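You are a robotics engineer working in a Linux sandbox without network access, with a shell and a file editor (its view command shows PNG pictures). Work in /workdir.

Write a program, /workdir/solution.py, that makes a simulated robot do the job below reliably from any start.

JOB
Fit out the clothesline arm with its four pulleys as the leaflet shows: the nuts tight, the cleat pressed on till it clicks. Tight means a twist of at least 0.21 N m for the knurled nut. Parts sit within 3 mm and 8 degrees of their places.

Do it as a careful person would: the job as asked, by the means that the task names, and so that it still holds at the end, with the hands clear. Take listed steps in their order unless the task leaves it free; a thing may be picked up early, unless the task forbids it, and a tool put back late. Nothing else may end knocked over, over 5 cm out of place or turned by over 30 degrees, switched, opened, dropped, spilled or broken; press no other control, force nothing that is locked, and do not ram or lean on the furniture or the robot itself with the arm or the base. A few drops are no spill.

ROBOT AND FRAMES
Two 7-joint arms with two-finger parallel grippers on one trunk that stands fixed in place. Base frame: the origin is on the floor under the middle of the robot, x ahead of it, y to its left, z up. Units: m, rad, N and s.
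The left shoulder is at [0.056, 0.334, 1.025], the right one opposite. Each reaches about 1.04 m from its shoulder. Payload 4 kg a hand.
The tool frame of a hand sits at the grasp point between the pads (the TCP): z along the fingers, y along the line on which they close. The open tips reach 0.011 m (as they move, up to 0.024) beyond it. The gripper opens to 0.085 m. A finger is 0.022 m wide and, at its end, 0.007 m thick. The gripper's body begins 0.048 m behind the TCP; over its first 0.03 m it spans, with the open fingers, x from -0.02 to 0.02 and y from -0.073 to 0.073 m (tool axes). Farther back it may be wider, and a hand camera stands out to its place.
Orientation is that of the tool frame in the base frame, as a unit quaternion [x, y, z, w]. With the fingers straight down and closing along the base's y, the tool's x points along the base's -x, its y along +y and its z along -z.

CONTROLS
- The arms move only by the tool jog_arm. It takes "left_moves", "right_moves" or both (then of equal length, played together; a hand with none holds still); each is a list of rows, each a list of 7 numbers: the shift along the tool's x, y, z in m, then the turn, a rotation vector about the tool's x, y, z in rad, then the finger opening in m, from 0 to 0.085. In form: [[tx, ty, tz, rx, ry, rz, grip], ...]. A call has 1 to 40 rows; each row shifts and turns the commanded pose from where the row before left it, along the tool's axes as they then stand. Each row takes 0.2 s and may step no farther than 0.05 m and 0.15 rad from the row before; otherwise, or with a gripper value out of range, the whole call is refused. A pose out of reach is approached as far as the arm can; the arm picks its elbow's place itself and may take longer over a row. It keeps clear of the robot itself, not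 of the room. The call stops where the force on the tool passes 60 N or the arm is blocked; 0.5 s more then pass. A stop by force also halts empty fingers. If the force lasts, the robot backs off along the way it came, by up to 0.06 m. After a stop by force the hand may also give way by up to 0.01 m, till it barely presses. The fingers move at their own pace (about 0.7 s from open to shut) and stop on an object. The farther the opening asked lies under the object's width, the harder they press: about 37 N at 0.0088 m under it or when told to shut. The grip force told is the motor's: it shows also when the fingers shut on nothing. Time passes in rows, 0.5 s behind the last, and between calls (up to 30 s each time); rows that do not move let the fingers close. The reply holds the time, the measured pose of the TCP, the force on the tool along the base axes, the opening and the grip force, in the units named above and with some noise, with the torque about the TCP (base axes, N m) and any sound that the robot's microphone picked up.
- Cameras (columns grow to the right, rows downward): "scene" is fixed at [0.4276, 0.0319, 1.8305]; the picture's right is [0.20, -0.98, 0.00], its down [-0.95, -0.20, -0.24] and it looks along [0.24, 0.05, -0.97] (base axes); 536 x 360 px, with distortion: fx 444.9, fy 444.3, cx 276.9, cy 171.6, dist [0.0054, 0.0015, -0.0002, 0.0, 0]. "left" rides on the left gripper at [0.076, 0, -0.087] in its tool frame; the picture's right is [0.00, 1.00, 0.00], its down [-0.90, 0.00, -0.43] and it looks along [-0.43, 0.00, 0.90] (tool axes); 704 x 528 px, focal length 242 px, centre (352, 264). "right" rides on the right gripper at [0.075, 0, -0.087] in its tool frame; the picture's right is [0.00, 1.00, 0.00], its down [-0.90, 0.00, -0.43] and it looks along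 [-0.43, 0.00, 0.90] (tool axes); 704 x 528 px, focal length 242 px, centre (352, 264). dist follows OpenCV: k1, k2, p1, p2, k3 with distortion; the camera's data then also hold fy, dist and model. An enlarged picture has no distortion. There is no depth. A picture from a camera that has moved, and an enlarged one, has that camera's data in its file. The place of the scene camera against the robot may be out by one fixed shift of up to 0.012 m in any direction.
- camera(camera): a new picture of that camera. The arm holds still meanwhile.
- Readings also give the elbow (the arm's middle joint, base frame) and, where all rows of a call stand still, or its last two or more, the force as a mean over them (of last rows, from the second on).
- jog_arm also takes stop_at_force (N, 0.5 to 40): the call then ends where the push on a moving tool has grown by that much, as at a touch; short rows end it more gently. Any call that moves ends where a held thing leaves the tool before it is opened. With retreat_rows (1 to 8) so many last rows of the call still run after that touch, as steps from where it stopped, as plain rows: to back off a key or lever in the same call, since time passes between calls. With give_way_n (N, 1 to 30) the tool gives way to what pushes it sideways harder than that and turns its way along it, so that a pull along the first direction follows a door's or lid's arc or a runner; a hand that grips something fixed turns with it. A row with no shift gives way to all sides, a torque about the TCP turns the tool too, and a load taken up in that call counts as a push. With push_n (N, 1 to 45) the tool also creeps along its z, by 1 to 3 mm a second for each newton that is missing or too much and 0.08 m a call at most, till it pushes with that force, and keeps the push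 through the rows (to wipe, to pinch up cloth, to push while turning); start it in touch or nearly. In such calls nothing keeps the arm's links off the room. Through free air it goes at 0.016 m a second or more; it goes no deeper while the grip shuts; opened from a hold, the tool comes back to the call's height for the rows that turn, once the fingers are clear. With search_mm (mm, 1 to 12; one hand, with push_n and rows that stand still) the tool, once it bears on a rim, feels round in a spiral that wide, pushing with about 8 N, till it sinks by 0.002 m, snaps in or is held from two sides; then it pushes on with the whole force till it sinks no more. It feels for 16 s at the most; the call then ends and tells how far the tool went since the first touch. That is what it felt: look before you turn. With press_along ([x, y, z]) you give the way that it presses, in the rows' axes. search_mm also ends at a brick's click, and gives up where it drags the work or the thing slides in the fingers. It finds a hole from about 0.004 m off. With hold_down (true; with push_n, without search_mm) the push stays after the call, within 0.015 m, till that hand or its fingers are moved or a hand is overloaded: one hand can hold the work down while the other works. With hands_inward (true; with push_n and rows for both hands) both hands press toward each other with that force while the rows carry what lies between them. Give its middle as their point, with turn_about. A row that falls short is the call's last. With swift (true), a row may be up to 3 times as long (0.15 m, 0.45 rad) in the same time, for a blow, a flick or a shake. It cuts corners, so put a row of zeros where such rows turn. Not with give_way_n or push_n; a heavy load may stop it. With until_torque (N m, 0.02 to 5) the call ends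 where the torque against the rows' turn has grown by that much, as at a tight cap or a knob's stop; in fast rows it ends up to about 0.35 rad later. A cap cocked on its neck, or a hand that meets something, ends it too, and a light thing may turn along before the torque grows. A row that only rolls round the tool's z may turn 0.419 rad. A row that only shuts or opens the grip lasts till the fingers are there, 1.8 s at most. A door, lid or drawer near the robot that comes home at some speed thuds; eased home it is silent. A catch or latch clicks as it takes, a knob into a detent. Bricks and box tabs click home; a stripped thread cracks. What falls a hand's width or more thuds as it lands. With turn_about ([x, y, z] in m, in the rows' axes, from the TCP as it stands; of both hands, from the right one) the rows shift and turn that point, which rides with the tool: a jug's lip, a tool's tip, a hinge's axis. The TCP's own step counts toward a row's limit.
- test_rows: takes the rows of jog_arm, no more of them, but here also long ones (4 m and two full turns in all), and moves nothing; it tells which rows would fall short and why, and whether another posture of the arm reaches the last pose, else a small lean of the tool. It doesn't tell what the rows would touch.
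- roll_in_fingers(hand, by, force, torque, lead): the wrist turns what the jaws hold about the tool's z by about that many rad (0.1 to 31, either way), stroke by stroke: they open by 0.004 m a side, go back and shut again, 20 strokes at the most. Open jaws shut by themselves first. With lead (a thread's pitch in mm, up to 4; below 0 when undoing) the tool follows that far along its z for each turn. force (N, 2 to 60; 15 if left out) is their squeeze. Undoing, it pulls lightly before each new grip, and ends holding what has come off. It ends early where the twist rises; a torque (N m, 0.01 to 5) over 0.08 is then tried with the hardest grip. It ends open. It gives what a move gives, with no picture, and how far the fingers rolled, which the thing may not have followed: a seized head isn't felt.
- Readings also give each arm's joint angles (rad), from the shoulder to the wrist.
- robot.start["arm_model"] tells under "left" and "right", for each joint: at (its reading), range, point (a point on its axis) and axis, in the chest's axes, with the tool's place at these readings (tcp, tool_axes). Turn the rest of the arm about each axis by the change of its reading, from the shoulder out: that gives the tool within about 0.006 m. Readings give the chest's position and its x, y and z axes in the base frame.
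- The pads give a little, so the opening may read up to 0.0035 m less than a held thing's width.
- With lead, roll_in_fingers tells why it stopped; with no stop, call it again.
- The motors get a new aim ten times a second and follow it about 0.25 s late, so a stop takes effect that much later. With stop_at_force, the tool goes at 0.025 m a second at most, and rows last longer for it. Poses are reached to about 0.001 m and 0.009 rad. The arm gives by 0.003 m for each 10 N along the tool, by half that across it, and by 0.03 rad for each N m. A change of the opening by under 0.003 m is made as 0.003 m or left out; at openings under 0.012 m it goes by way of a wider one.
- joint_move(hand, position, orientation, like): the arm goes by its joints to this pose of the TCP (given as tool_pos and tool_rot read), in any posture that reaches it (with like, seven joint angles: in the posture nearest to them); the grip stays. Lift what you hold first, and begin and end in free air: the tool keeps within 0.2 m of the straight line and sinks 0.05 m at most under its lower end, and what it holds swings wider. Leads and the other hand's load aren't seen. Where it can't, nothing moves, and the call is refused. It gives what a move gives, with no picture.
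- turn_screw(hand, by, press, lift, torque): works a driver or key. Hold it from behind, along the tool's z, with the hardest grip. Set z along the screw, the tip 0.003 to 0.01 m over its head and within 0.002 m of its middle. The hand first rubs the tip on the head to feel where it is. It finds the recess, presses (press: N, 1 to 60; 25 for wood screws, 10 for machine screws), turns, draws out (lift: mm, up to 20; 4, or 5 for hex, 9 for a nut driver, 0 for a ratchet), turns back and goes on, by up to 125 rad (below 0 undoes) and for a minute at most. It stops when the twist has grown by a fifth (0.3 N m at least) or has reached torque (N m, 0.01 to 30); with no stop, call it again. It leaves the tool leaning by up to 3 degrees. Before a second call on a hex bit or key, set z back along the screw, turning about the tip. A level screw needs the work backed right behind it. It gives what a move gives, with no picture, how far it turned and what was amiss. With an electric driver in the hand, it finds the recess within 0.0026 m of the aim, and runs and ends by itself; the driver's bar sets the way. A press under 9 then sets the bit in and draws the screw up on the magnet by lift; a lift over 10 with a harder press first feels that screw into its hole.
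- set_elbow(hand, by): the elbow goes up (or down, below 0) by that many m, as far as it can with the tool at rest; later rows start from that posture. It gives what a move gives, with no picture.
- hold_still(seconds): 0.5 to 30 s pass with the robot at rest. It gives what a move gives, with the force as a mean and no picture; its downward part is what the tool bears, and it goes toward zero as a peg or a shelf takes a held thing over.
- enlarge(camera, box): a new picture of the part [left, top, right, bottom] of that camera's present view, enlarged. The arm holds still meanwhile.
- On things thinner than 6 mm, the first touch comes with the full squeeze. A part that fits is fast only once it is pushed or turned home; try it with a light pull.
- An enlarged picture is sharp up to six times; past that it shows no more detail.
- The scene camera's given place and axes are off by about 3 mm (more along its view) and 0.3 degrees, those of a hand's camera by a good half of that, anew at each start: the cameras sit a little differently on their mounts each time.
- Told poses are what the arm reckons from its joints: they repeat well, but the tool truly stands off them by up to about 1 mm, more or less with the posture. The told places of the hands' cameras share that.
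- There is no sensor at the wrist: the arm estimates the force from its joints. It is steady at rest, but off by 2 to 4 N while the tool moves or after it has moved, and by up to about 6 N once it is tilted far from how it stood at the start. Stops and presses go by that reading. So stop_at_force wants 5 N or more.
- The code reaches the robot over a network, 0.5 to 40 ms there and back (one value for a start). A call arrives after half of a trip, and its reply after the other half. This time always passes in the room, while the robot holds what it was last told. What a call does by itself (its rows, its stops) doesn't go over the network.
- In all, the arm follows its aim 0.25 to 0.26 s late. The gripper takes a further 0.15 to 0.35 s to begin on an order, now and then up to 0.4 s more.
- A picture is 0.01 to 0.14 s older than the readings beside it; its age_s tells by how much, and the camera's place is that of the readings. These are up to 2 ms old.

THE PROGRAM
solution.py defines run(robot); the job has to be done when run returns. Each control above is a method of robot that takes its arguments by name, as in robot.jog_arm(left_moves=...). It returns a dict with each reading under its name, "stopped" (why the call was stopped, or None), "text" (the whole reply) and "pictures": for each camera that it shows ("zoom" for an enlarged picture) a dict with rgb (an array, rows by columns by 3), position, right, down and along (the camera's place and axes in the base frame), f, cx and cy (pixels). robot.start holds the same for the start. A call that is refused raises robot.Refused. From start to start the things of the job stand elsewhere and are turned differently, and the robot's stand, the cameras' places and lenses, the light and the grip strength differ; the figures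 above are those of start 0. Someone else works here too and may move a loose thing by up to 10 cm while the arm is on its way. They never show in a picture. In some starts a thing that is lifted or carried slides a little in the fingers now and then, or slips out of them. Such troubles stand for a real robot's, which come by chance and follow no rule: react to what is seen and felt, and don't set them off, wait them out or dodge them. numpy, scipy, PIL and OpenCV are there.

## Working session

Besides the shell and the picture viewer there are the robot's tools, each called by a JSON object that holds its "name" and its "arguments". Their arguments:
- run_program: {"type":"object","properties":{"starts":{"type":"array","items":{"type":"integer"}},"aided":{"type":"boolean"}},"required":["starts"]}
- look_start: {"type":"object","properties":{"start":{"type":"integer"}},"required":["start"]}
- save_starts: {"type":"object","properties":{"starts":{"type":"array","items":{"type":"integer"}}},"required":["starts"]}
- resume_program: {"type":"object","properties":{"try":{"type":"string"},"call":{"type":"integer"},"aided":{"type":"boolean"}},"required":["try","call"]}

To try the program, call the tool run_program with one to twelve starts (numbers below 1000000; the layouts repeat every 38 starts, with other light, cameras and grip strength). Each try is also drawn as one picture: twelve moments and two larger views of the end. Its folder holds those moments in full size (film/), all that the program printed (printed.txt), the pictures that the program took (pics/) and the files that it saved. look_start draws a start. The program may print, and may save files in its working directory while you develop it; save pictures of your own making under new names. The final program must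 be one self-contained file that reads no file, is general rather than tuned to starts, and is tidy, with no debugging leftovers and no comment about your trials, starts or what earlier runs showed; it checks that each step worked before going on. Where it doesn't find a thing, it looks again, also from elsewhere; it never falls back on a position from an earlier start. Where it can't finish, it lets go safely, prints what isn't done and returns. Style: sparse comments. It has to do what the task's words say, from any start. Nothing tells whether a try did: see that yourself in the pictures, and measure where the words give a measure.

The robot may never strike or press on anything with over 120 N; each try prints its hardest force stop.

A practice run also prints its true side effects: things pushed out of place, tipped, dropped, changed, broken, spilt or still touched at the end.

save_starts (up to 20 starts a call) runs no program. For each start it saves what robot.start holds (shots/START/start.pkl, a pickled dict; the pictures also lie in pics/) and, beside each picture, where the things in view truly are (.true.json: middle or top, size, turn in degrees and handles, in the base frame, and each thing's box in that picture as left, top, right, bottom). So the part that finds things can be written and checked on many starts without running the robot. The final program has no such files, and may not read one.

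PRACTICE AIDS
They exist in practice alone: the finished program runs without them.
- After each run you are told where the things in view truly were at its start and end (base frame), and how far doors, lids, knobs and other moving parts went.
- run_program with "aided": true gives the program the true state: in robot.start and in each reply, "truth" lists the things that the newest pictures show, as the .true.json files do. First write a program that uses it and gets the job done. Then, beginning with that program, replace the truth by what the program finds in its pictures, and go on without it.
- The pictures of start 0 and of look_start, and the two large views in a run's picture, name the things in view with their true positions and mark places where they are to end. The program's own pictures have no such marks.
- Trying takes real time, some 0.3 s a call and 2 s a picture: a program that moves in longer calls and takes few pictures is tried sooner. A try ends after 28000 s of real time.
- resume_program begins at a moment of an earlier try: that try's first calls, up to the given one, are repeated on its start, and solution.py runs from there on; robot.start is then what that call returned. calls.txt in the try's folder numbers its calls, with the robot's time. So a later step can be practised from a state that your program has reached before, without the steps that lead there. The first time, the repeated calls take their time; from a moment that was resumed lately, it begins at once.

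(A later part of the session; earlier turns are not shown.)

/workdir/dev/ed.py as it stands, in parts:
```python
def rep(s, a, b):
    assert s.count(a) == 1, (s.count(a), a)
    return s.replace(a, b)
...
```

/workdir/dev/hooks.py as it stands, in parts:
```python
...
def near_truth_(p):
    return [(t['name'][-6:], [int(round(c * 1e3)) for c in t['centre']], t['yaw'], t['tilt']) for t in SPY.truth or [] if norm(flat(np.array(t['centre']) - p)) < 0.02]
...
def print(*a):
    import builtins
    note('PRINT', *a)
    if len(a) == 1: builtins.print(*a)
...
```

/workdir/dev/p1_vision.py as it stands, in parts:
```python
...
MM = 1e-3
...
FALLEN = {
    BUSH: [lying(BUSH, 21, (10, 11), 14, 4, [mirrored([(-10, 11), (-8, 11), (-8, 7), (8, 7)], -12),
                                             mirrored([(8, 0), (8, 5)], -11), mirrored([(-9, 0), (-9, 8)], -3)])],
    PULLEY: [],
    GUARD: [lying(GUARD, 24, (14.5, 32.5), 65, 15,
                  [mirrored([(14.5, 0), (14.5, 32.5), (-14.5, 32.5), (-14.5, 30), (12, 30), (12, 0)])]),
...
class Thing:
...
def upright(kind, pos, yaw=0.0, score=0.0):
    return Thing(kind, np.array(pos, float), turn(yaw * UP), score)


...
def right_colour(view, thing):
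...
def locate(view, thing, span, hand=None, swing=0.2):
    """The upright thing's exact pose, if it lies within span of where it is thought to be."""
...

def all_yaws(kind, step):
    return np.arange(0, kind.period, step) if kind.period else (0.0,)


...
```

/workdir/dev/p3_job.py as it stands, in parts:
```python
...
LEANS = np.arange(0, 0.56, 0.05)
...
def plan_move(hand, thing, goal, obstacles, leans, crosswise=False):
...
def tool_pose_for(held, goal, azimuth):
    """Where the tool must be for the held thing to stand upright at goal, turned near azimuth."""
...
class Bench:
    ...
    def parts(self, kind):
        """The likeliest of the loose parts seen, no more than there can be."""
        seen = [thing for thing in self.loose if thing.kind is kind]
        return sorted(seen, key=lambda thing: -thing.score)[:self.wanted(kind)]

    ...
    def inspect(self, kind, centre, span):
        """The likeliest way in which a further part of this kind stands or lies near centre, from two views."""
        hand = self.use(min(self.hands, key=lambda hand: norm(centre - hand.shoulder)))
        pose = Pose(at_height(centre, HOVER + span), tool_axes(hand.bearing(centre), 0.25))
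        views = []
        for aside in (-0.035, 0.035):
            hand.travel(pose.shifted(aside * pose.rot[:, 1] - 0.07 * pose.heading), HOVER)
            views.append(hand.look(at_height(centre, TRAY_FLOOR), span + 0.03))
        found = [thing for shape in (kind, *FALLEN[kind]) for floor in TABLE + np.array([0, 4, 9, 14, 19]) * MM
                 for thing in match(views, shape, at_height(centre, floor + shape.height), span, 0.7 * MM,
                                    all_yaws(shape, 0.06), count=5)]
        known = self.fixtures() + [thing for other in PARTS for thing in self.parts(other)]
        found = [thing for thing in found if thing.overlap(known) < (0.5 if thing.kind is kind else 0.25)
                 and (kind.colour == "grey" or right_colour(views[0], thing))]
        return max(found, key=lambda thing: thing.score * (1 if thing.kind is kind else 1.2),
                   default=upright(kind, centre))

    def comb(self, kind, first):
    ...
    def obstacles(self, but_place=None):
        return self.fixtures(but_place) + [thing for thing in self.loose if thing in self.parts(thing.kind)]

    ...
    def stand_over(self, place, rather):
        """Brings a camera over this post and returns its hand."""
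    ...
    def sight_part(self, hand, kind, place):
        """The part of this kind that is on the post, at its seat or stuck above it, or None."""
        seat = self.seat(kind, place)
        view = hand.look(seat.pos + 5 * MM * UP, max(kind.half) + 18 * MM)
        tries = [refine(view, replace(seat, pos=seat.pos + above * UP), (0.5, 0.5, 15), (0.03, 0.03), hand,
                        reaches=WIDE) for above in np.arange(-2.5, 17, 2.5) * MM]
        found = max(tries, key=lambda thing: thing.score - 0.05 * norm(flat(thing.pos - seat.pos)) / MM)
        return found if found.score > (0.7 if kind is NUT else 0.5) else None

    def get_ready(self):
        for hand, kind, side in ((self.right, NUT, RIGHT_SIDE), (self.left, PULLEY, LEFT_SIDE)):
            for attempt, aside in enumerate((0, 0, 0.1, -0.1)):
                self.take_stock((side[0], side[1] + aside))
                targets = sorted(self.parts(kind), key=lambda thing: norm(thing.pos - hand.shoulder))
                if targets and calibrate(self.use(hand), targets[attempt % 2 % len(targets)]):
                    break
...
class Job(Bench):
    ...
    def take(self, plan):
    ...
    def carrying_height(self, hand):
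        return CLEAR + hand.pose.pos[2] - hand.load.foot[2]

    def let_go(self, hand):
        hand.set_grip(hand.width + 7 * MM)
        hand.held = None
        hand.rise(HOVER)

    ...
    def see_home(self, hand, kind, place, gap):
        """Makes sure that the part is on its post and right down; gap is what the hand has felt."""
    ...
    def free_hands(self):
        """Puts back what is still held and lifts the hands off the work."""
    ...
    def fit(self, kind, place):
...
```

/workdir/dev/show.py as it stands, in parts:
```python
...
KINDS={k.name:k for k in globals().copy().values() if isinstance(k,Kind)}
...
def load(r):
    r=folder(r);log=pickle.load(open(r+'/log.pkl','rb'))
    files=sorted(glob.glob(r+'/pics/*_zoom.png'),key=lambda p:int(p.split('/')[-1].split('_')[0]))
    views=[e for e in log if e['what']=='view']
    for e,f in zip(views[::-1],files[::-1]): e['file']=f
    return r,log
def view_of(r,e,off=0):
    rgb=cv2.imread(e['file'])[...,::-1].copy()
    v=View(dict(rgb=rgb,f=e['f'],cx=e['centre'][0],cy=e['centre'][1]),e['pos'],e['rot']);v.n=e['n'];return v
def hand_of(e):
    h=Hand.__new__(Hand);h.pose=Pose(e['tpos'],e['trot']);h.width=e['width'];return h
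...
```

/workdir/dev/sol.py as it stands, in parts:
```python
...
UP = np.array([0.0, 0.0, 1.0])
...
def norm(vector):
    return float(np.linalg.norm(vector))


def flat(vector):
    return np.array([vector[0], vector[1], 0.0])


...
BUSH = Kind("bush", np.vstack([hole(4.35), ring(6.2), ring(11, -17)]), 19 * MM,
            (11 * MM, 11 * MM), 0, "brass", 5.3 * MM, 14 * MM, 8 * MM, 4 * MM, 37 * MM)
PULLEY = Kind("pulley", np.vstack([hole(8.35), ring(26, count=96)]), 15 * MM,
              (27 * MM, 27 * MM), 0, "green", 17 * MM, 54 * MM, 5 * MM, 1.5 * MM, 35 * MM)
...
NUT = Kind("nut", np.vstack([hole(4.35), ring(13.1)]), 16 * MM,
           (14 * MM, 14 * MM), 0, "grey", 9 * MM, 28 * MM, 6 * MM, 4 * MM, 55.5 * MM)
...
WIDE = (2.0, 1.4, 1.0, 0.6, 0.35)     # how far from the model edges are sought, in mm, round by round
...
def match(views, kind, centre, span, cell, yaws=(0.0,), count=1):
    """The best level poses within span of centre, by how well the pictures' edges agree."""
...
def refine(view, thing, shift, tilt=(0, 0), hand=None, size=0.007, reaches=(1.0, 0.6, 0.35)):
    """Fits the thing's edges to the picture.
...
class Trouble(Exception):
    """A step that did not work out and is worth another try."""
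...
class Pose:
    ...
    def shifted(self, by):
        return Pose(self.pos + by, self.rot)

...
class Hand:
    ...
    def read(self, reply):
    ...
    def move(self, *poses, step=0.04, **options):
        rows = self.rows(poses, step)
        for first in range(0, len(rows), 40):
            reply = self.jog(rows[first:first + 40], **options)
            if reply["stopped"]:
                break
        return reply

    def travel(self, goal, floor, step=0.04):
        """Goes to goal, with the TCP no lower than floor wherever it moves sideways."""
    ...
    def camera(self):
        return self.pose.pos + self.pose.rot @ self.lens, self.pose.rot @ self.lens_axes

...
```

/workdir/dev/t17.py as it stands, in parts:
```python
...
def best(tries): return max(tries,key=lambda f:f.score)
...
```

```bash
cd /workdir/dev; cat p2_hand.py; cat hooks.py; cat mk.sh; cat x13.py; cat ed.py
```

```text
# ---------------------------------------------------------------- hands

SHOULDER = np.array([0.056, 0.334, 1.025])
WRIST = 0.3095            # behind the TCP
REACH = 0.708             # from shoulder to wrist, with some bend left in the elbow
STRETCH = 0.722
OPEN = 0.085
LENS = np.array([0.0755, 0.0, -0.087])
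LENS_AXES = np.array([[0, -0.9026, -0.4304], [1, 0, 0], [0, -0.4304, 0.9026]])
DOWN = np.diag([1.0, -1.0, -1.0])
CLEAR = TABLE + 0.068     # nothing on the table near the work is as high as this
HOVER = CLEAR + 0.025     # for the TCP of an empty hand
GIVE = 0.8 * MM           # upward, of the outstretched arm, for each newton
DRIFT = 0.34 * MM         # outward, likewise


class Trouble(Exception):
    """A step that did not work out and is worth another try."""


class Unfinished(Exception):
    """The job cannot go on."""


@dataclass(eq=False)
class Pose:
    pos: np.ndarray
    rot: np.ndarray

    def shifted(self, by):
        return Pose(self.pos + by, self.rot)

    def at(self, z):
        return Pose(at_height(self.pos, z), self.rot)

    @property
    def angles(self):
        return Rotation.from_matrix(self.rot @ DOWN).as_euler("ZXY")

    @property
    def heading(self):
        """Level direction from the fingers to the camera's side."""
        azimuth = self.angles[0]
        return np.array([np.cos(azimuth), np.sin(azimuth), 0.0])


def tool_axes(azimuth, lean=0.0):
    """Fingers down, the camera toward azimuth; lean swings the fingertips that way."""
    return turn(azimuth * UP) @ turn([0, -lean, 0]) @ DOWN


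def fingertip(width):
    """How far the tips reach beyond the TCP at this opening."""
    return np.sqrt(0.0575 ** 2 - (width / 2 - 0.0055) ** 2) - 0.033


def gripper_points(width):
    """Points on the fingers, body and camera, in the tool frame."""
    tip, points = fingertip(width), []
    for back, thick in ((0, 7), (8, 13), (20, 13), (38, 13), (44, 30)):
        points += [(x * MM, side * (width / 2 + share * thick * MM), tip - back * MM)
                   for x in (-11, -5, 0, 5, 11) for side in (-1, 1) for share in (0, 1)]
    points += [(x, y, -0.048) for x in (-0.02, 0.02) for y in np.linspace(-0.073, 0.073, 9)]
    points += [LENS + (x, y, 0.015) for x in (-0.02, 0.025) for y in (-0.025, 0, 0.025)]
    return np.array(points)


class Hand:
    def __init__(self, robot, side):
        self.robot, self.side = robot, side
        self.sign = 1 if side == "left" else -1
        self.shoulder = SHOULDER * (1, self.sign, 1)
        self.lens, self.lens_axes = LENS, LENS_AXES
        self.optics = robot.start["pictures"][side]
        self.grip = OPEN
        self.held = None      # the pose in the tool frame of what the hand carries
        self.parallax = np.zeros(3)
        self.clicks = 0
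        self.read(robot.start)
        self.aim = self.pose

    def read(self, reply):
        self.pose = Pose(np.array(reply[f"{self.side}_tool_pos"]),
                         Rotation.from_quat(reply[f"{self.side}_tool_rot"]).as_matrix())
        self.width = reply[f"{self.side}_grip_width"]
        self.force = reply[f"{self.side}_ft_force"][2]
        self.clicks += bool(re.search("heard:.*(click|snap)", reply["text"]))
        self.joints = [float(angle) for angle in reply[f"{self.side}_joint angles"]]
        return reply

    def bearing(self, point):
        return float(np.arctan2(point[1] - self.shoulder[1], point[0] - self.shoulder[0]))

    def span(self, pose):
        return norm(pose.pos - WRIST * pose.rot[:, 2] - self.shoulder)

    def within_reach(self, pose):
        arm = pose.pos - WRIST * pose.rot[:, 2] - self.shoulder
        level = np.sqrt(STRETCH ** 2 - arm[2] ** 2)
        return pose.shifted(-flat(arm) * max(0.0, 1 - level / norm(flat(arm))))

    def rows(self, poses, step):
        rows, last, angles = [], self.aim, self.aim.angles
        roll = -self.sign * self.joints[6]
        angles[0] = roll + wrap(angles[0] - roll)
        pos = last.pos
        for goal in poses:
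            aim = goal.angles
            if abs(wrap(aim[0] - angles[0])) < 0.2:
                aim[0] = angles[0] + wrap(aim[0] - angles[0])
            else:
                aim[0] = self.bearing(goal.pos) + wrap(aim[0] - self.bearing(goal.pos))
            count = max(1, int(np.ceil(max(norm(goal.pos - pos) / step, norm(aim - angles) / 0.125))))
            for share in np.arange(1, count + 1) / count:
                axes = Rotation.from_euler("ZXY", angles + share * (aim - angles)).as_matrix() @ DOWN
                pose = self.within_reach(Pose(pos + share * (goal.pos - pos), axes))
                shift = pose.pos - last.pos
                pose.pos = last.pos + shift * min(1.0, 0.049 / max(norm(shift), 1e-9))
                rows.append([*(last.rot.T @ (pose.pos - last.pos)),
                             *Rotation.from_matrix(last.rot.T @ pose.rot).as_rotvec(), self.grip])
                last = pose
            pos, angles = goal.pos, aim
        return rows

    def jog(self, rows, **options):
        """Rows start from the commanded pose; aim follows it, averaging out the arm's scatter."""
        rows = np.array(rows, float)
        reply = self.read(self.robot.jog_arm(**{f"{self.side}_moves": rows.tolist()}, **options))
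        for row in rows:
            self.aim = Pose(self.aim.pos + self.aim.rot @ row[:3], self.aim.rot @ turn(row[3:6]))
        if not (options or reply["stopped"]) and norm(self.pose.pos - self.aim.pos) > 2 * MM:
            self.read(self.robot.hold_still(seconds=0.5))
        shift = self.pose.pos - self.aim.pos
        twist = Rotation.from_matrix(self.aim.rot.T @ self.pose.rot).as_rotvec()
        if reply["stopped"]:
            share = 1.0
        elif "stop_at_force" in options and norm(shift) > 1.2 * MM:
            share = 0.0
        else:
            share = 1.0 if norm(shift) > 3 * MM or norm(twist) > 0.025 else 0.35
        self.aim = Pose(self.aim.pos + share * shift, self.aim.rot @ turn(share * twist))
        return reply

    def move(self, *poses, step=0.04, **options):
        rows = self.rows(poses, step)
        for first in range(0, len(rows), 40):
            reply = self.jog(rows[first:first + 40], **options)
            if reply["stopped"]:
                break
        return reply

    def travel(self, goal, floor, step=0.04):
        """Goes to goal, with the TCP no lower than floor wherever it moves sideways."""
        path = [goal]
        if goal.pos[2] < floor:
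            path.insert(0, goal.at(floor))
        if self.pose.pos[2] < floor - 3 * MM:
            path[:0] = [self.aim.at(floor)] * 2
        stopped = self.move(*path, step=step)["stopped"]
        if stopped or norm(self.pose.pos - self.within_reach(goal).pos) > 5 * MM:
            raise Trouble(f"the {self.side} hand did not get there: {stopped or 'out of reach'}")

    def lower(self, goal, force):
        """Goes down toward goal till it touches something; returns how far above goal it ends."""
        self.move(goal.shifted(-(MM + GIVE * force) * UP), step=2.5 * MM, stop_at_force=force)
        return self.ease_off(goal)

    def thrust(self, force):
        """How far past a contact to aim for this force straight down, with no drag sideways."""
        outward = flat(self.pose.pos - self.shoulder)
        return -force * (GIVE * UP + DRIFT * outward / norm(outward))

    def press(self, goal, force):
        self.move(goal.shifted(self.thrust(force) - MM * UP), step=2.5 * MM, stop_at_force=force)
        return self.ease_off(goal)

    def bear_down(self, goal, force):
        """Like press, from a touch on, for more force than the arm stops at."""
        self.move(self.aim.shifted(self.thrust(0.6 * force)), step=4 * MM, stop_at_force=40)
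        for _ in range(16):
            if self.force > force or self.move(self.aim.shifted(self.thrust(4)), stop_at_force=40)["stopped"]:
                break
        return self.ease_off(goal)

    def ease_off(self, goal):
        if self.pose.pos[2] > self.aim.pos[2] + 1.2 * MM:
            self.move(Pose(self.pose.pos, self.aim.rot))
        return self.pose.pos[2] - goal.pos[2]

    def rise(self, z):
        if self.pose.pos[2] < z - 3 * MM:
            self.move(self.aim.at(z), step=0.02)

    def set_grip(self, width):
        self.grip = float(np.clip(width, 0, OPEN))
        return self.jog([[0, 0, 0, 0, 0, 0, self.grip]])

    def turn_rows(self, angle, grip):
        count = int(np.ceil(abs(angle) / 0.41))
        return [[0, 0, 0, 0, 0, angle / count, grip]] * count

    def roll_in_fingers(self, **options):
        reply = self.read(self.robot.roll_in_fingers(hand=self.side, **options))
        self.aim, self.grip = self.pose, min(self.width, OPEN)
        return reply

    def camera(self):
        return self.pose.pos + self.pose.rot @ self.lens, self.pose.rot @ self.lens_axes

    def look(self, point, radius):
        """An enlarged picture of what lies within radius of the point."""
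        pos, rot = self.camera()
        local = (point - pos) @ rot
        size = np.array(self.optics["rgb"].shape[1::-1])
        middle = self.optics["f"] * local[:2] / local[2] + (self.optics["cx"], self.optics["cy"])
        half = np.clip(radius * self.optics["f"] / local[2] / size[1], 1 / 12, 1 / 2) * size
        middle = np.clip(middle, half, size - half)
        box = [int(round(v)) for v in (*(middle - half), *(middle + half))]
        return View(self.robot.enlarge(camera=self.side, box=box)["pictures"]["zoom"], pos, rot)

    def covers(self, points):
        x, y, z = np.moveaxis((points - self.pose.pos) @ self.pose.rot, -1, 0)
        out = np.abs(y) - self.width / 2
        return (np.abs(x) < 12 * MM) & (out > -0.5 * MM) & (out < 25 * MM) & (z < fingertip(self.width) + MM)

    def carried(self, thing):
        """The thing's pose in the tool frame."""
        return replace(thing, pos=(thing.pos - self.pose.pos) @ self.pose.rot, rot=self.pose.rot.T @ thing.rot)

    @property
    def load(self):
        """The pose in the base frame of what the hand carries."""
        held = self.held
        return replace(held, pos=self.pose.pos + self.pose.rot @ held.pos, rot=self.pose.rot @ held.rot)

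    @property
    def loaded(self):
        return self.held is not None and self.width > 0.5 * min(self.held.kind.half)

    def look_at_load(self):
        load = self.load
        view = self.look(load.pos, max(load.kind.half) + 8 * MM)
        view.pos = view.pos - self.pose.rot @ self.parallax
        return view

    def note_hold(self, thing):
        """Learns how the thing sits between the jaws, while it still stands where it was seen.

        A small offset is put down to the slanting view, not to the thing.
        """
        self.held, self.parallax = self.carried(thing), np.zeros(3)
        self.held.pos[1] = 0.0
        load, view, heading = self.load, self.look_at_load(), self.pose.heading
        tries = [refine(view, replace(load, pos=load.pos + off * MM * heading), (1, 1, 0), hand=self)
                 for off in np.arange(-6, 6.1, 1.5)]
        found = max(tries, key=lambda fit: fit.score - 0.03 * norm(fit.pos - load.pos) / MM)
        if found.score < 0.55:
            found = replace(load, score=found.score)
        if norm(found.pos - load.pos) < 2.4 * MM:
            self.parallax, found.pos = (found.pos - load.pos) @ self.pose.rot, load.pos
        self.held = self.carried(found)

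    def check_hold(self):
        """Looks whether the load has sunk or swung in the fingers, and takes that in."""
        load = self.load
        if not self.loaded:
            raise Trouble(f"the {load.kind.name} has slipped out of the fingers")
        view = self.look_at_load()
        unmoved = refine(view, load, (0.1, 0.1, 0.2), hand=self).score
        if unmoved > 0.55 * load.score:
            return
        swing = 0.08 * np.abs(self.pose.rot[:, 1] @ load.rot[:, :2])
        tries = [refine(view, replace(load, pos=load.pos - drop * MM * UP), (0.3, 0.3, 4), swing, self, reaches=WIDE)
                 for drop in np.arange(0, 11, 2.5)]
        found = max(tries, key=lambda fit: fit.score - 0.5 * norm(fit.rot[:, 2] - load.rot[:, 2]))
        if found.score > max(0.6, unmoved + 0.2):
            self.held = self.carried(found)
        elif unmoved < 0.35 * load.score:
            raise Trouble(f"the {load.kind.name} has slid in the fingers")

    @property
    def rest(self):
        return Pose(np.array([0.38, 0.50 * self.sign, 0.98]), tool_axes(0.0))

    def park(self):
        if norm(self.rest.pos - self.pose.pos) > 0.01:
            self.travel(self.rest, HOVER + 0.02)

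    def swing_wrist(self, goal):
        """Goes to goal by the joints, if it can, so that the wrist bends straight through to its other side."""
        self.rise(goal.pos[2])
        like = [*self.joints[:5], -self.joints[5], self.joints[6]]
        with suppress(self.robot.Refused):
            self.read(self.robot.joint_move(hand=self.side, position=goal.pos.tolist(), like=like,
                                            orientation=Rotation.from_matrix(goal.rot).as_quat().tolist()))
            self.aim = self.pose

    def unbend(self):
        if self.joints[5] < 0:
            self.swing_wrist(self.rest)


def calibrate(hand, target):
    """Finds how the camera sits on the hand from views of one round part."""
    kind, bearing = target.kind, hand.bearing(target.pos)
    shots = []
    for azimuth, lean, back, rise in ((-1.5, 0, 0, 0), (-0.7, 0, 0.07, 0), (-0.5, 0.4, 0.02, 0), (0, 0, 0.02, 0.06),
                                      (0.5, 0.4, 0.02, 0), (0.7, 0, 0.07, 0), (1.5, 0, 0, 0)):
        pose = Pose(at_height(target.pos, HOVER + rise), tool_axes(bearing + azimuth, lean))
        hand.travel(pose.shifted(-back * pose.heading), HOVER)
        view = hand.look(target.pos, kind.half[0] + 12 * MM)
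        rough = match([view], kind, target.pos, 13 * MM, 0.5 * MM)[0]
        fit = refine(view, rough, (10, 10, 15), hand=hand, size=0, reaches=WIDE)
        if fit.score > 0.6:
            shots.append((hand.pose, (fit.pos - view.pos) @ view.rot))
        elif not shots:
            return False

    def errors(values):
        lens, axes = LENS + values[:3] * MM, LENS_AXES @ turn(values[3:6] * MM)
        rows = [values[:3] / 5, values[3:6] / 6, [values[8] / 0.7, values[9] / 8]]
        for pose, seen in shots:
            ray = pose.rot @ axes @ seen
            gap = (pose.pos + pose.rot @ lens + ray * (1 + values[9] * MM) - target.pos) / MM - values[6:9]
            ray /= norm(ray)
            rows.append((gap - 0.7 * (gap @ ray) * ray) / 0.15)
        return np.concatenate(rows)

    result = least_squares(errors, np.zeros(10), loss="soft_l1")
    if len(shots) < 6 or np.percentile(np.abs(result.fun), 90) > 4:
        return False
    hand.lens, hand.lens_axes = LENS + result.x[:3] * MM, LENS_AXES @ turn(result.x[3:6] * MM)
    return True


# ---- development hooks
import pickle, time
np.set_printoptions(precision=2, suppress=True, linewidth=220)
LOG = []; T0 = time.time()
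class Spy:
    def __init__(s, robot):
        s.r = robot; s.start = robot.start; s.Refused = robot.Refused; s.n = 0; s.last = robot.start; s.truth = robot.start.get('truth')
    def __getattr__(s, name):
        f = getattr(s.r, name)
        def call(**k):
            r = f(**k); s.n += 1; s.last = r; s.clock = r['clock'] if 'clock' in r else s.__dict__.get('clock', 0)
            if r.get('truth'): s.truth = r['truth']
            if name not in ('enlarge', 'camera'):
                side = k.get('hand') or ('left' if 'left_moves' in k else 'right')
                opts = {a: b for a, b in k.items() if not a.endswith('_moves') and a != 'hand'}
                extra = [l for l in r['text'].split('\n') if l and not l.startswith(('left_', 'right_', 'chest', 'clock', 'left joints', 'right joints', 'truth'))]
                note(f"  #{s.n} {name[:4]} {side[0]} n{len(k.get(side + '_moves', []))} t{r['clock']} r{time.time() - T0:.0f} p{np.array(r[side + '_tool_pos']) * 1e3} w{r[side + '_grip_width'] * 1e3:.1f} F{np.array(r[side + '_ft_force'])} T{np.array(r[side + '_ft_torque'])} q6 {r[side + '_joint angles'][5]:.2f} q7 {r[side + '_joint angles'][6]:.2f} {opts or ''} {(r['stopped'] or '')[:90]} {[l[:200] for l in extra if l != r['stopped']] or ''}")
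            return r
        return call
NOTES = []
def note(*a):
    NOTES.append(' '.join(str(x) for x in a))
def tell(t):
    tilt = np.degrees(np.arccos(np.clip(abs(t.rot[2, 2]), -1, 1)))
    return f"{t.kind.name} {t.pos * 1e3} yaw {np.degrees(t.yaw):.1f} tilt {tilt:.1f} s{t.score:.2f}"
_look = Hand.look
def look(self, point, radius):
    v = _look(self, point, radius); v.n = SPY.n
    LOG.append(dict(what='view', n=v.n, side=self.side, pos=v.pos, rot=v.rot, f=v.f, centre=v.centre, tpos=self.pose.pos, trot=self.pose.rot, width=self.width, truth=SPY.truth))
    return v
Hand.look = look
_refine = refine
def refine(view, thing, loose, *a, **k):
    out = _refine(view, thing, loose, *a, **k)
    LOG.append(dict(what='fit', n=view.n, kind=thing.kind.name, pos0=thing.pos, rot0=thing.rot, pos=out.pos, rot=out.rot, score=out.score, loose=loose))
    note(f"    @{view.n} fit {tell(out)} d{(out.pos - thing.pos) * 1e3} from s{thing.score:.2f}")
    return out
_calibrate = calibrate
def calibrate(hand, target):
    ok = _calibrate(hand, target)
    note('CAL', hand.side, ok, (hand.lens - LENS) * 1e3, Rotation.from_matrix(LENS_AXES.T @ hand.lens_axes).as_rotvec() * 1e3)
    return ok
_run = run
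def run(robot):
    global SPY
    SPY = Spy(robot)
    t0 = time.process_time()
    try:
        (DEV or _run)(SPY)
    except Exception:
        import traceback; print(traceback.format_exc()[-900:]); note(traceback.format_exc())
    note('cpu', time.process_time() - t0)
    note('TRUTH', [(t['name'][-6:], [int(round(c * 1e3)) for c in t['centre']], t['tilt']) for t in SPY.truth or []])
    open('notes.txt', 'w').write('\n'.join(NOTES) + '\n')
    pickle.dump(LOG, open('log.pkl', 'wb'))
DEV = None
def near_truth_(p):
    return [(t['name'][-6:], [int(round(c * 1e3)) for c in t['centre']], t['yaw'], t['tilt']) for t in SPY.truth or [] if norm(flat(np.array(t['centre']) - p)) < 0.02]
def _wrap(name):
    f = getattr(Job, name)
    def g(self, *a, **k):
        txt = ' '.join(x.name if isinstance(x, Kind) else f"{x.hand.side} {tell(x.thing)} lean {x.lean:.2f} cross {x.crosswise} take {x.take:.2f} put {x.put:.2f} cost {x.cost:.1f}" if isinstance(x, Plan) else tell(x) if isinstance(x, Thing) else str(x) if isinstance(x, (int, float)) else '' for x in a)
        note(name.upper(), f'[{SPY.n}]', txt)
        if name == 'fit':
            LOG.append(dict(what='state', n=SPY.n, state=dump_state(self)))
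        try:
            out = f(self, *a, **k)
        except Trouble as e:
            if not getattr(e, 'told', 0): note('TROUBLE', name, e); e.told = 1
            raise
        if name == 'take_stock': note('  stock', [(t.kind.name[0:2], int(t.pos[0] * 1e3), int(t.pos[1] * 1e3), int(t.score * 100)) for t in self.trays + self.loose])
        if name == 'find_rail': note('  rail', tell(self.rail))
        if name == 'inspect':
            shape = (a[0], *FALLEN[a[0]]).index(out.kind); note('  shape', shape, 'floor', round(out.foot[2] * 1e3), near_truth_(out.pos))
            LOG.append(dict(what='fit', n=SPY.n, kind=(a[0].name, shape), pos=out.pos, rot=out.rot, score=out.score))
        if isinstance(out, Thing): note('  ->', tell(out), Rotation.from_matrix(out.rot).as_rotvec())
        return out
    setattr(Job, name, g)
def _wraph(name):
    f = getattr(Hand, name)
    def g(h, *a):
        before = h.held
        note(name.upper(), f'[{SPY.n}]')
        f(h, *a)
        if h.held is not before: note('  held' if name == 'note_hold' else 'SLID', h.held.kind.name, h.held.pos * 1e3, Pose(0, h.held.rot.T).angles, f's{h.held.score:.2f} w{h.width * 1e3:.1f} par', h.parallax * 1e3)
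    setattr(Hand, name, g)
_wraph('note_hold'); _wraph('check_hold')
def dump_state(job):
    global T_
    T = lambda t: (t.kind.name, t.pos.tolist(), t.yaw)
    return dict(rail=T(job.rail), trays=[T(t) for t in job.trays], loose=[T(t) for t in job.loose], fitted=[(k.name, p) for k, p in job.fitted], cams=[(h.lens.tolist(), h.lens_axes.tolist(), {k: h.optics[k] for k in ('f', 'cx', 'cy')}) for h in job.hands])
for _n in ('fit', 'take', 'mount', 'put_down', 'take_stock', 'find_rail', 'spare_spot', 'push_home', 'free_hands', 'sight_part', 'take_up_again', 'inspect', 'comb', 'lay_out', 'tip_up', 'stand_up', 'round_up'):
    _wrap(_n)
def print(*a):
    import builtins
    note('PRINT', *a)
    if len(a) == 1: builtins.print(*a)
def restore(robot, st):
    K = {k.name: k for k in (BUSH, PULLEY, GUARD, NUT, CLEAT, TRAY, TUBE)}
    T = lambda t: upright(K[t[0]], t[1], t[2], 0.8)
    robot.start = dict(robot.start)
    robot.start['pictures'] = {s: dict(c[2], rgb=np.zeros((528, 704, 3), np.uint8)) for s, c in zip(('left', 'right'), st['cams'])}
    job = Job(robot)
    job.rail = T(st['rail']); job.trays = [T(t) for t in st['trays']]; job.loose = [T(t) for t in st['loose']]
    job.fitted = [(K[k], p) for k, p in st['fitted']]
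    for h, c in zip(job.hands, st['cams']):
        h.lens, h.lens_axes = np.array(c[0]), np.array(c[1]); h.grip = min(OPEN, h.width)
    return job
#!/bin/bash
# mk.sh [experiment]  -> solution.py with hooks;  mk.sh final -> without
cd /workdir/dev
if [ "$1" = final ]; then cat p1_vision.py p2_hand.py p3_job.py > ../solution.py; else cat p1_vision.py p2_hand.py p3_job.py hooks.py $1 > ../solution.py; fi
cat p1_vision.py p2_hand.py p3_job.py > sol.py
python3 -m pyflakes sol.py 2>/dev/null; python3 -c "import ast;ast.parse(open('/workdir/solution.py').read())"
def exp(robot):
    import builtins
    job = Job(robot)
    job.get_ready()
    rng = np.random.default_rng(int(abs(job.rail.pos[0]) * 1e6))
    for kind in [BUSH, NUT, GUARD]:
        try:
            obstacles = job.obstacles()
            plans = [p for h in job.hands for t in job.parts(kind) if job.floor(t.pos) > TABLE for p in plan_move(h, t, t, obstacles, LEANS)]
            if not plans: continue
            plan = min(plans, key=lambda p: p.cost)
            job.take(plan); hand = plan.hand
            height = job.carrying_height(hand)
            start = hand.aim
            target = job.rail.point(rng.uniform(0, 0.24)) - (0.09, 0, 0)
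            way = flat(target - start.pos)
            w = min(OPEN, plan.width + 5 * MM)
            if kind in (GUARD, PULLEY):
                rows = hand.rows([start.at(height)] * 2 + [Pose(at_height(start.pos + way, height), start.rot)], 0.03)
                k = int(rng.integers(0, max(len(rows) - 3, 2)))
                rows = rows[:k + 3]
                for row in rows[k:]: row[6] = w
                hand.grip = w
                hand.jog(rows)
            else:
                p = at_height(start.pos + rng.uniform(0.2, 1) * way, 0.83)
                q = Pose(p, tool_axes(hand.bearing(p) + rng.uniform(-0.3, 0.3), plan.lean + 1.15)); hand.swing_wrist(q.at(0.89)); hand.travel(q, 0.86)
                if kind is CLEAT: pass
                hand.set_grip(w)
            hand.width = 0
            job.free_hands()
            hand.read(robot.hold_still(seconds=1))
            n0, t0 = SPY.n, SPY.clock
            for attempt in range(3):
                try:
                    job.round_up(kind)
                    if len(job.parts(kind)) == job.wanted(kind): break
                    builtins.print(' short')
                    job.stand_up(kind, job.inspect(kind, job.mishap, 0.085))
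                    break
                except Trouble as e:
                    builtins.print(' ', e); job.free_hands()
            builtins.print(kind.name, n0, SPY.n, int(SPY.clock - t0), 's', len(job.parts(kind)), near_truth_(job.loose[-1].pos))
        except Trouble as e:
            builtins.print(kind.name, e); job.free_hands()
DEV = exp
def rep(s, a, b):
    assert s.count(a) == 1, (s.count(a), a)
    return s.replace(a, b)
def between(s, a, b, new):
    i = s.index(a); j = s.index(b, i)
    return s[:i] + new + s[j:]
```

```bash
cd /workdir/dev; sed -n 305,350p p3_job.py; cat t26.py; cat plain.py; ls /workdir; ls /workdir/runs 2>/dev/null | tail -5
```

```text
        if not plans:
            raise Trouble(f"the {thing.kind.name} is out of reach")
        plan = min(plans, key=lambda plan: plan.cost)
        self.use(plan.hand).grip = min(OPEN, plan.width + 2 * thing.kind.margin)
        return plan

    def take(self, plan):
        hand, thing, kind = self.use(plan.hand), plan.thing, plan.thing.kind
        self.loose.remove(thing)
        thing.pos = at_height(thing.pos, self.floor(thing.pos) + kind.height)
        pose = grasp_pose(thing, plan.take, plan.lean, plan.width)
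        hand.grip = min(OPEN, plan.width + 2 * kind.margin)
        hand.travel(pose.at(HOVER).shifted(-0.07 * pose.heading), HOVER)
        view = hand.look(thing.pos, max(kind.half) + 15 * MM)
        found = locate(view, thing, 12 * MM, hand)
        if found.score < (0.35 if right_colour(view, found) else 0.85):
            raise Trouble(f"the {kind.name} is not where it was")
        azimuth = plan.take + wrap(found.yaw - thing.yaw)
        thing.pos, thing.rot = at_height(found.pos, thing.pos[2]), found.rot
        self.grip(hand, thing, azimuth, plan.lean, plan.width)
        self.source = thing, azimuth
        hand.note_hold(thing if kind.period else upright(kind, thing.pos, azimuth))

    def carrying_height(self, hand):
        return CLEAR + hand.pose.pos[2] - hand.load.foot[2]

    def let_go(self, hand):
        hand.set_grip(hand.width + 7 * MM)
        hand.held = None
        hand.rise(HOVER)

    def put_down(self, hand, goal, azimuth):
        if not hand.loaded:
            raise Trouble(f"the {goal.kind.name} has slipped out of the fingers")
        pose = tool_pose_for(hand.held, goal, azimuth)
        hand.travel(pose.shifted(20 * MM * UP), self.carrying_height(hand), 0.03)
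        if hand.lower(pose.shifted(-8 * MM * UP), 6) < -4 * MM:
            raise Trouble(f"there is nothing to set the {goal.kind.name} on")
        self.let_go(hand)
        self.loose.append(goal)

    # ------------------------------------------------------------ parts that have fallen

    def pick_up(self, hand, thing, azimuth, lean, along=0.0):
        width = thing.kind.width
        self.use(hand).grip = min(OPEN, width + 2 * thing.kind.margin)
from plain import *
V=views('036_start26'); INV=FALLEN[NUT][1]; tiles=[]
for pair in ((317,320),(389,391)):
    vs=[view(V[n]) for n in pair]; c=hit(vs[0],0.75)
    for sh in (NUT,INV):
        print(pair,'inv' if sh is INV else 'up ',[tell(match(vs,sh,at_height(c,TABLE+f*MM+sh.height),0.035,0.7*MM)[0]) for f in (0,4)])
for n in (322,393,298,367,317,389):
    v=view(V[n]); c=hit(v,0.756+(0.004 if n==367 else 0)); im=v.rgb.copy()
    for sh,col in ((NUT,(255,0,0)),(INV,(0,255,0))):
        t=locate(v,upright(sh,c),12*MM); print(n,'inv' if sh is INV else 'up ',tell(t)); draw(im,v,t,col)
    if n in (322,393): tiles.append(im)
V=views('036_start24')
for n in (153,155,163,258,280):
    v=view(V[n]); c=hit(v,0.78); im=v.rgb.copy()
    ts=[refine(v,match([v],PULLEY,at_height(c,z*MM),12*MM,0.5*MM)[0],(2,2,10),(0.15,0.15),reaches=WIDE) for z in (776,782,788,794)]
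    t=max(ts,key=lambda t:t.score); print(n,tell(t)); draw(im,v,t)
    if n in (153,155): tiles.append(im)
print('stud',tell(locate(view(V[145]),upright(STUD,hit(view(V[145]),0.787)),10*MM)))
tiles=[cv2.resize(t,(520,390)) for t in tiles]
cv2.imwrite('/tmp/a.png',np.vstack([np.hstack(tiles[:2]),np.hstack(tiles[2:])])[...,::-1])
import glob,json
from sol import *
np.set_printoptions(precision=2,suppress=True,linewidth=200)
def views(run):
    d='/workdir/runs/'+run
    calls=[l.split() for l in open(d+'/calls.txt') if l.strip()[:1].isdigit()]
    enl=[int(c[0]) for c in calls if c[-1]=='enlarge']
    files=sorted(glob.glob(d+'/pics/*_zoom.png'),key=lambda p:int(p.split('/')[-1].split('_')[0]))
    return dict(zip(enl[::-1],files[::-1]))
def view(f):
    j=json.load(open(f[:-3]+'json')); j['rgb']=cv2.imread(f)[...,::-1].copy()
    return View(j,np.array(j['position']),np.array([j['right'],j['down'],j['along']]).T)
def hit(v,z):
    r=v.rot@np.array([(v.size[0]/2-v.centre[0])/v.f,(v.size[1]/2-v.centre[1])/v.f,1]); return v.pos+r*(z-v.pos[2])/r[2]
def draw(im,v,t,col=(255,0,0)):
    for p in v.project(t.pos+t.kind.edges[:,:3]@t.rot.T):
        if abs(p).max()<3000: cv2.circle(im,(int(p[0]*8),int(p[1]*8)),10,col,-1,cv2.LINE_AA,3)
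def tell(t): return f"{t.pos*1e3} tilt {np.degrees(np.arccos(min(1,t.rot[2,2]))):.1f} s{t.score:.2f}"
dev
mont.py
pics
runs
shots
solution.py
start0
036_start25
036_start26
036_start27
036_start28
036_start29
```

```bash
cd /workdir/dev; cat > e37.py <<'EOF'
from ed import *
s=open('p1_vision.py').read()
s=rep(s,'''def all_yaws(kind, step):''','''def ways_up(kind):
    """The part upright and, if it can stand so, on its back; the two look much alike from above."""
    return [kind] + [shape for shape in FALLEN[kind] if shape.height == kind.height]


def all_yaws(kind, step):''')
open('p1_vision.py','w').write(s)
s=open('p3_job.py').read()
s=rep(s,'''        return max(found, key=lambda thing: thing.score * (1 if thing.kind is kind else 1.2),
                   default=upright(kind, centre))
''','''        best = max(found, key=lambda thing: thing.score * (1 if thing.kind is kind else 1.2),
                   default=upright(kind, centre))
        if best.kind in ways_up(kind):
            best.kind = max(ways_up(kind), key=lambda shape: sum(
                locate(view, replace(best, kind=shape), 3 * MM, hand).score for view in views))
        return best
''')
s=rep(s,'''        found = locate(view, thing, 12 * MM, hand)
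        if found.score < (0.35 if right_colour(view, found) else 0.85):
            raise Trouble(f"the {kind.name} is not where it was")
''','''        found = max((locate(view, replace(thing, kind=shape), 12 * MM, hand) for shape in ways_up(kind)),
                    key=lambda fit: fit.score)
        if found.score < (0.35 if right_colour(view, found) else 0.85):
            raise Trouble(f"the {kind.name} is not where it was")
        if found.kind is not kind:
            raise Trouble(f"the {kind.name} is upside down")
''')
open('p3_job.py','w').write(s)
EOF
python3 e37.py; ./mk.sh; cat show.py; ls /workdir/runs | sed 's/_start.*//' | uniq -c | tail -12; grep -n "TAKE " /workdir/runs/035_start*/notes.txt | head -5
```

```text
import pickle,sys,glob,importlib
from sol import *
from v0 import sheet
np.set_printoptions(precision=2,suppress=True,linewidth=200)
KINDS={k.name:k for k in globals().copy().values() if isinstance(k,Kind)}
KINDS.update({(k.name,i):x for k in PARTS for i,x in enumerate((k,*FALLEN[k]))})
def folder(r):
    return r if '/' in r else sorted(glob.glob(f'/workdir/runs/*{r}'))[-1]
def load(r):
    r=folder(r);log=pickle.load(open(r+'/log.pkl','rb'))
    files=sorted(glob.glob(r+'/pics/*_zoom.png'),key=lambda p:int(p.split('/')[-1].split('_')[0]))
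    views=[e for e in log if e['what']=='view']
    for e,f in zip(views[::-1],files[::-1]): e['file']=f
    return r,log
def view_of(r,e,off=0):
    rgb=cv2.imread(e['file'])[...,::-1].copy()
    v=View(dict(rgb=rgb,f=e['f'],cx=e['centre'][0],cy=e['centre'][1]),e['pos'],e['rot']);v.n=e['n'];return v
def hand_of(e):
    h=Hand.__new__(Hand);h.pose=Pose(e['tpos'],e['trot']);h.width=e['width'];return h
def draw(im,v,t,col=(255,0,0)):
    for p in v.project(t.pos+t.kind.edges[:,:3]@t.rot.T):
        if abs(p).max()<3000: cv2.circle(im,(int(p[0]*8),int(p[1]*8)),10,col,-1,cv2.LINE_AA,3)
if __name__=='__main__':
    r,log=load(sys.argv[1]);cols=int(sys.argv[2]);sc=float(sys.argv[3]);want=[]
    for a in sys.argv[4:]:
        lo,_,hi=a.partition('-');want+=range(int(lo),int(hi or lo)+1)
    ims=[]
    for e in log:
        if e['what']=='view' and e['n'] in want:
            v=view_of(r,e);im=v.rgb.copy();txt=str(e['n'])
            for f in log:
                if f['what']=='fit' and f['n']==e['n']:
                    draw(im,v,Thing(KINDS[f['kind']],f['pos'],f['rot']));txt+=f" {f['kind'][:3]}{f['score']:.2f}"
            cv2.putText(im,txt,(5,30),0,1,(255,255,0),2);ims.append(im)
    sheet(ims,'/tmp/a.png',cols,sc)
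      1 025
      1 026
      1 027
      6 028
      6 029
      6 030
      8 031
     12 032
      1 033
      1 034
     12 035
     10 036
/workdir/runs/035_start2/notes.txt:66:TAKE [56] left bush [550. 399. 763.] yaw 0.0 tilt 0.0 s0.79 lean 0.00 cross False take 0.13 put -0.26 cost 1.8
/workdir/runs/035_start2/notes.txt:116:TAKE [77] left bush [553.  372.7 763. ] yaw 0.0 tilt 0.0 s0.80 lean 0.00 cross False take 1.47 put -0.26 cost 2.2
/workdir/runs/035_start2/notes.txt:156:TAKE [93] left bush [548. 345. 763.] yaw 0.0 tilt 0.0 s0.76 lean 0.00 cross False take 0.02 put -0.38 cost 1.8
/workdir/runs/035_start2/notes.txt:196:TAKE [109] left bush [553. 453. 763.] yaw 0.0 tilt 0.0 s0.79 lean 0.00 cross False take 1.28 put -0.48 cost 3.3
/workdir/runs/035_start2/notes.txt:236:TAKE [125] left bush [546. 292. 763.] yaw 0.0 tilt 0.0 s0.74 lean 0.15 cross False take 0.96 put -0.57 cost 4.3
```

```bash
cd /workdir/dev; diff p1.v036 p1_vision.py; diff p3.v036 p3_job.py; cat > t37.py <<'EOF'
from show import *
import re
from multiprocessing import Pool
def one(r):
    out=[]
    try: r,log=load(r)
    except Exception: return out
    views={e['n']:e for e in log if e['what']=='view' and 'file' in e}
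    for m in re.finditer(r'TAKE \[(\d+)\] \w+ (nut|guard) ',open(r+'/notes.txt').read()):
        n=min(k for k in views if k>int(m[1])); e=views[n]
        f=[f for f in log if f['what']=='fit' and f['n']==n]
        if not f: continue
        f=f[0]; v=view_of(r,e); k=KINDS[m[2]]; t=Thing(k,f['pos'],f['rot'])
        out.append((r[-11:],n,m[2],[round(locate(v,replace(t,kind=s),12*MM,hand_of(e)).score,2) for s in ways_up(k)]))
    return out
if __name__=='__main__':
    rs=sorted(glob.glob('/workdir/runs/03[125]_*'))
    res=sum(Pool(6).map(one,rs),[])
    for k in ('nut','guard'):
        a=[x for x in res if x[2]==k]; a.sort(key=lambda x:x[3][0]-x[3][1])
        print(k,len(a)); [print('  ',x) for x in a[:7]]; print('  median',np.median([x[3] for x in a],axis=0))
EOF
time python3 t37.py
```

```text
352a353,357
> def ways_up(kind):
>     """The part upright and, if it can stand so, on its back; the two look much alike from above."""
>     return [kind] + [shape for shape in FALLEN[kind] if shape.height == kind.height]
> 
> 
154c154
<         return max(found, key=lambda thing: thing.score * (1 if thing.kind is kind else 1.2),
---
>         best = max(found, key=lambda thing: thing.score * (1 if thing.kind is kind else 1.2),
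155a156,159
>         if best.kind in ways_up(kind):
>             best.kind = max(ways_up(kind), key=lambda shape: sum(
>                 locate(view, replace(best, kind=shape), 3 * MM, hand).score for view in views))
>         return best
319c323,324
<         found = locate(view, thing, 12 * MM, hand)
---
>         found = max((locate(view, replace(thing, kind=shape), 12 * MM, hand) for shape in ways_up(kind)),
>                     key=lambda fit: fit.score)
321a327,328
>         if found.kind is not kind:
>             raise Trouble(f"the {kind.name} is upside down")
nut 157
   ('/032_start2', 364, 'nut', [0.0, 0.0])
   ('/032_start2', 378, 'nut', [0.0, 0.0])
   ('/032_start2', 392, 'nut', [0.0, 0.0])
   ('/032_start2', 406, 'nut', [0.0, 0.0])
   ('/032_start2', 420, 'nut', [0.0, 0.0])
   ('035_start86', 281, 'nut', [0.8, 0.33])
   ('035_start81', 382, 'nut', [0.85, 0.3])
  median [0.97 0.31]
guard 112
   ('032_start39', 256, 'guard', [0.64, 0.38])
   ('/031_start3', 175, 'guard', [0.64, 0.37])
   ('035_start77', 279, 'guard', [0.73, 0.38])
   ('/035_start2', 225, 'guard', [0.75, 0.36])
   ('035_start92', 233, 'guard', [0.77, 0.36])
   ('035_start79', 250, 'guard', [0.82, 0.38])
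   ('035_start83', 287, 'guard', [0.83, 0.39])
  median [0.93 0.39]
real	0m10.091s
user	0m17.432s
sys	0m0.526s
```

```bash
cd /workdir/dev; cat > e38.py <<'EOF'
from ed import *
s=open('p3_job.py').read()
s=rep(s,'''        found = max(tries, key=lambda thing: thing.score - 0.05 * norm(flat(thing.pos - seat.pos)) / MM)
        return found if found.score > (0.7 if kind is NUT else 0.5) else None
''','''        found = max(tries, key=lambda thing: thing.score - 0.05 * norm(flat(thing.pos - seat.pos)) / MM)
        if kind is PULLEY and found.score < 0.7:
            # It may be perched askew on the bush.
            tries = [refine(view, match([view], kind, seat.pos + above * UP, 12 * MM, 0.5 * MM)[0], (2, 2, 10),
                            (0.15, 0.15), hand, reaches=WIDE) for above in np.arange(0, 20, 6) * MM]
            found = max([found] + [thing for thing in tries if norm(flat(thing.pos - seat.pos)) < 7 * MM],
                        key=lambda thing: thing.score)
        return found if found.score > (0.7 if kind is NUT else 0.5) else None
''')
open('p3_job.py','w').write(s)
EOF
grep -q "perched askew" p3_job.py || python3 e38.py
cat > x14.py <<'EOF'
def exp(robot):
    import builtins
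    job = Job(robot)
    job.get_ready()
    rng = np.random.default_rng(int(abs(job.rail.pos[0]) * 1e6))
    for place in range(4):
        job.fit(BUSH, place)
    for place in range(4):
        try:
            seat = job.seat(PULLEY, place); obstacles = job.obstacles(but_place=place)
            plans = [p for h in job.hands for t in job.parts(PULLEY) for p in plan_move(h, t, seat, obstacles, LEANS)]
            if not plans: continue
            plan = min(plans, key=lambda p: p.cost); hand = plan.hand
            job.take(plan)
            a = rng.uniform(0, 6.28); off = rng.uniform(2.2, 3.9) * MM * np.array([np.cos(a), np.sin(a), 0])
            pose = tool_pose_for(hand.held, seat, plan.put).shifted(off)
            hand.travel(pose.shifted(0.032 * UP), job.carrying_height(hand), 0.03)
            hand.move(pose.shifted(0.0185 * UP), step=0.003, stop_at_force=6)
            job.let_go(hand)
            n0 = SPY.n
            job.stand_over(place, hand); robot.camera(camera=hand.side)
            before = near_truth_(seat.pos)
            job.see_home(hand, PULLEY, place, 0.0)
            robot.camera(camera=hand.side)
            builtins.print(place, np.round(off * 1e3, 1), [t for t in before if 'ley' in t[0] or 'pul' in t[0]] or before, n0, SPY.n, '->', near_truth_(seat.pos))
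        except (Trouble, Unfinished) as e:
            builtins.print(place, repr(e), near_truth_(seat.pos)); job.free_hands()
        job.fitted.append((PULLEY, place))
DEV = exp
EOF
./mk.sh x14.py; awk 'length>120' p?_*.py
```

```text
(no output)
```

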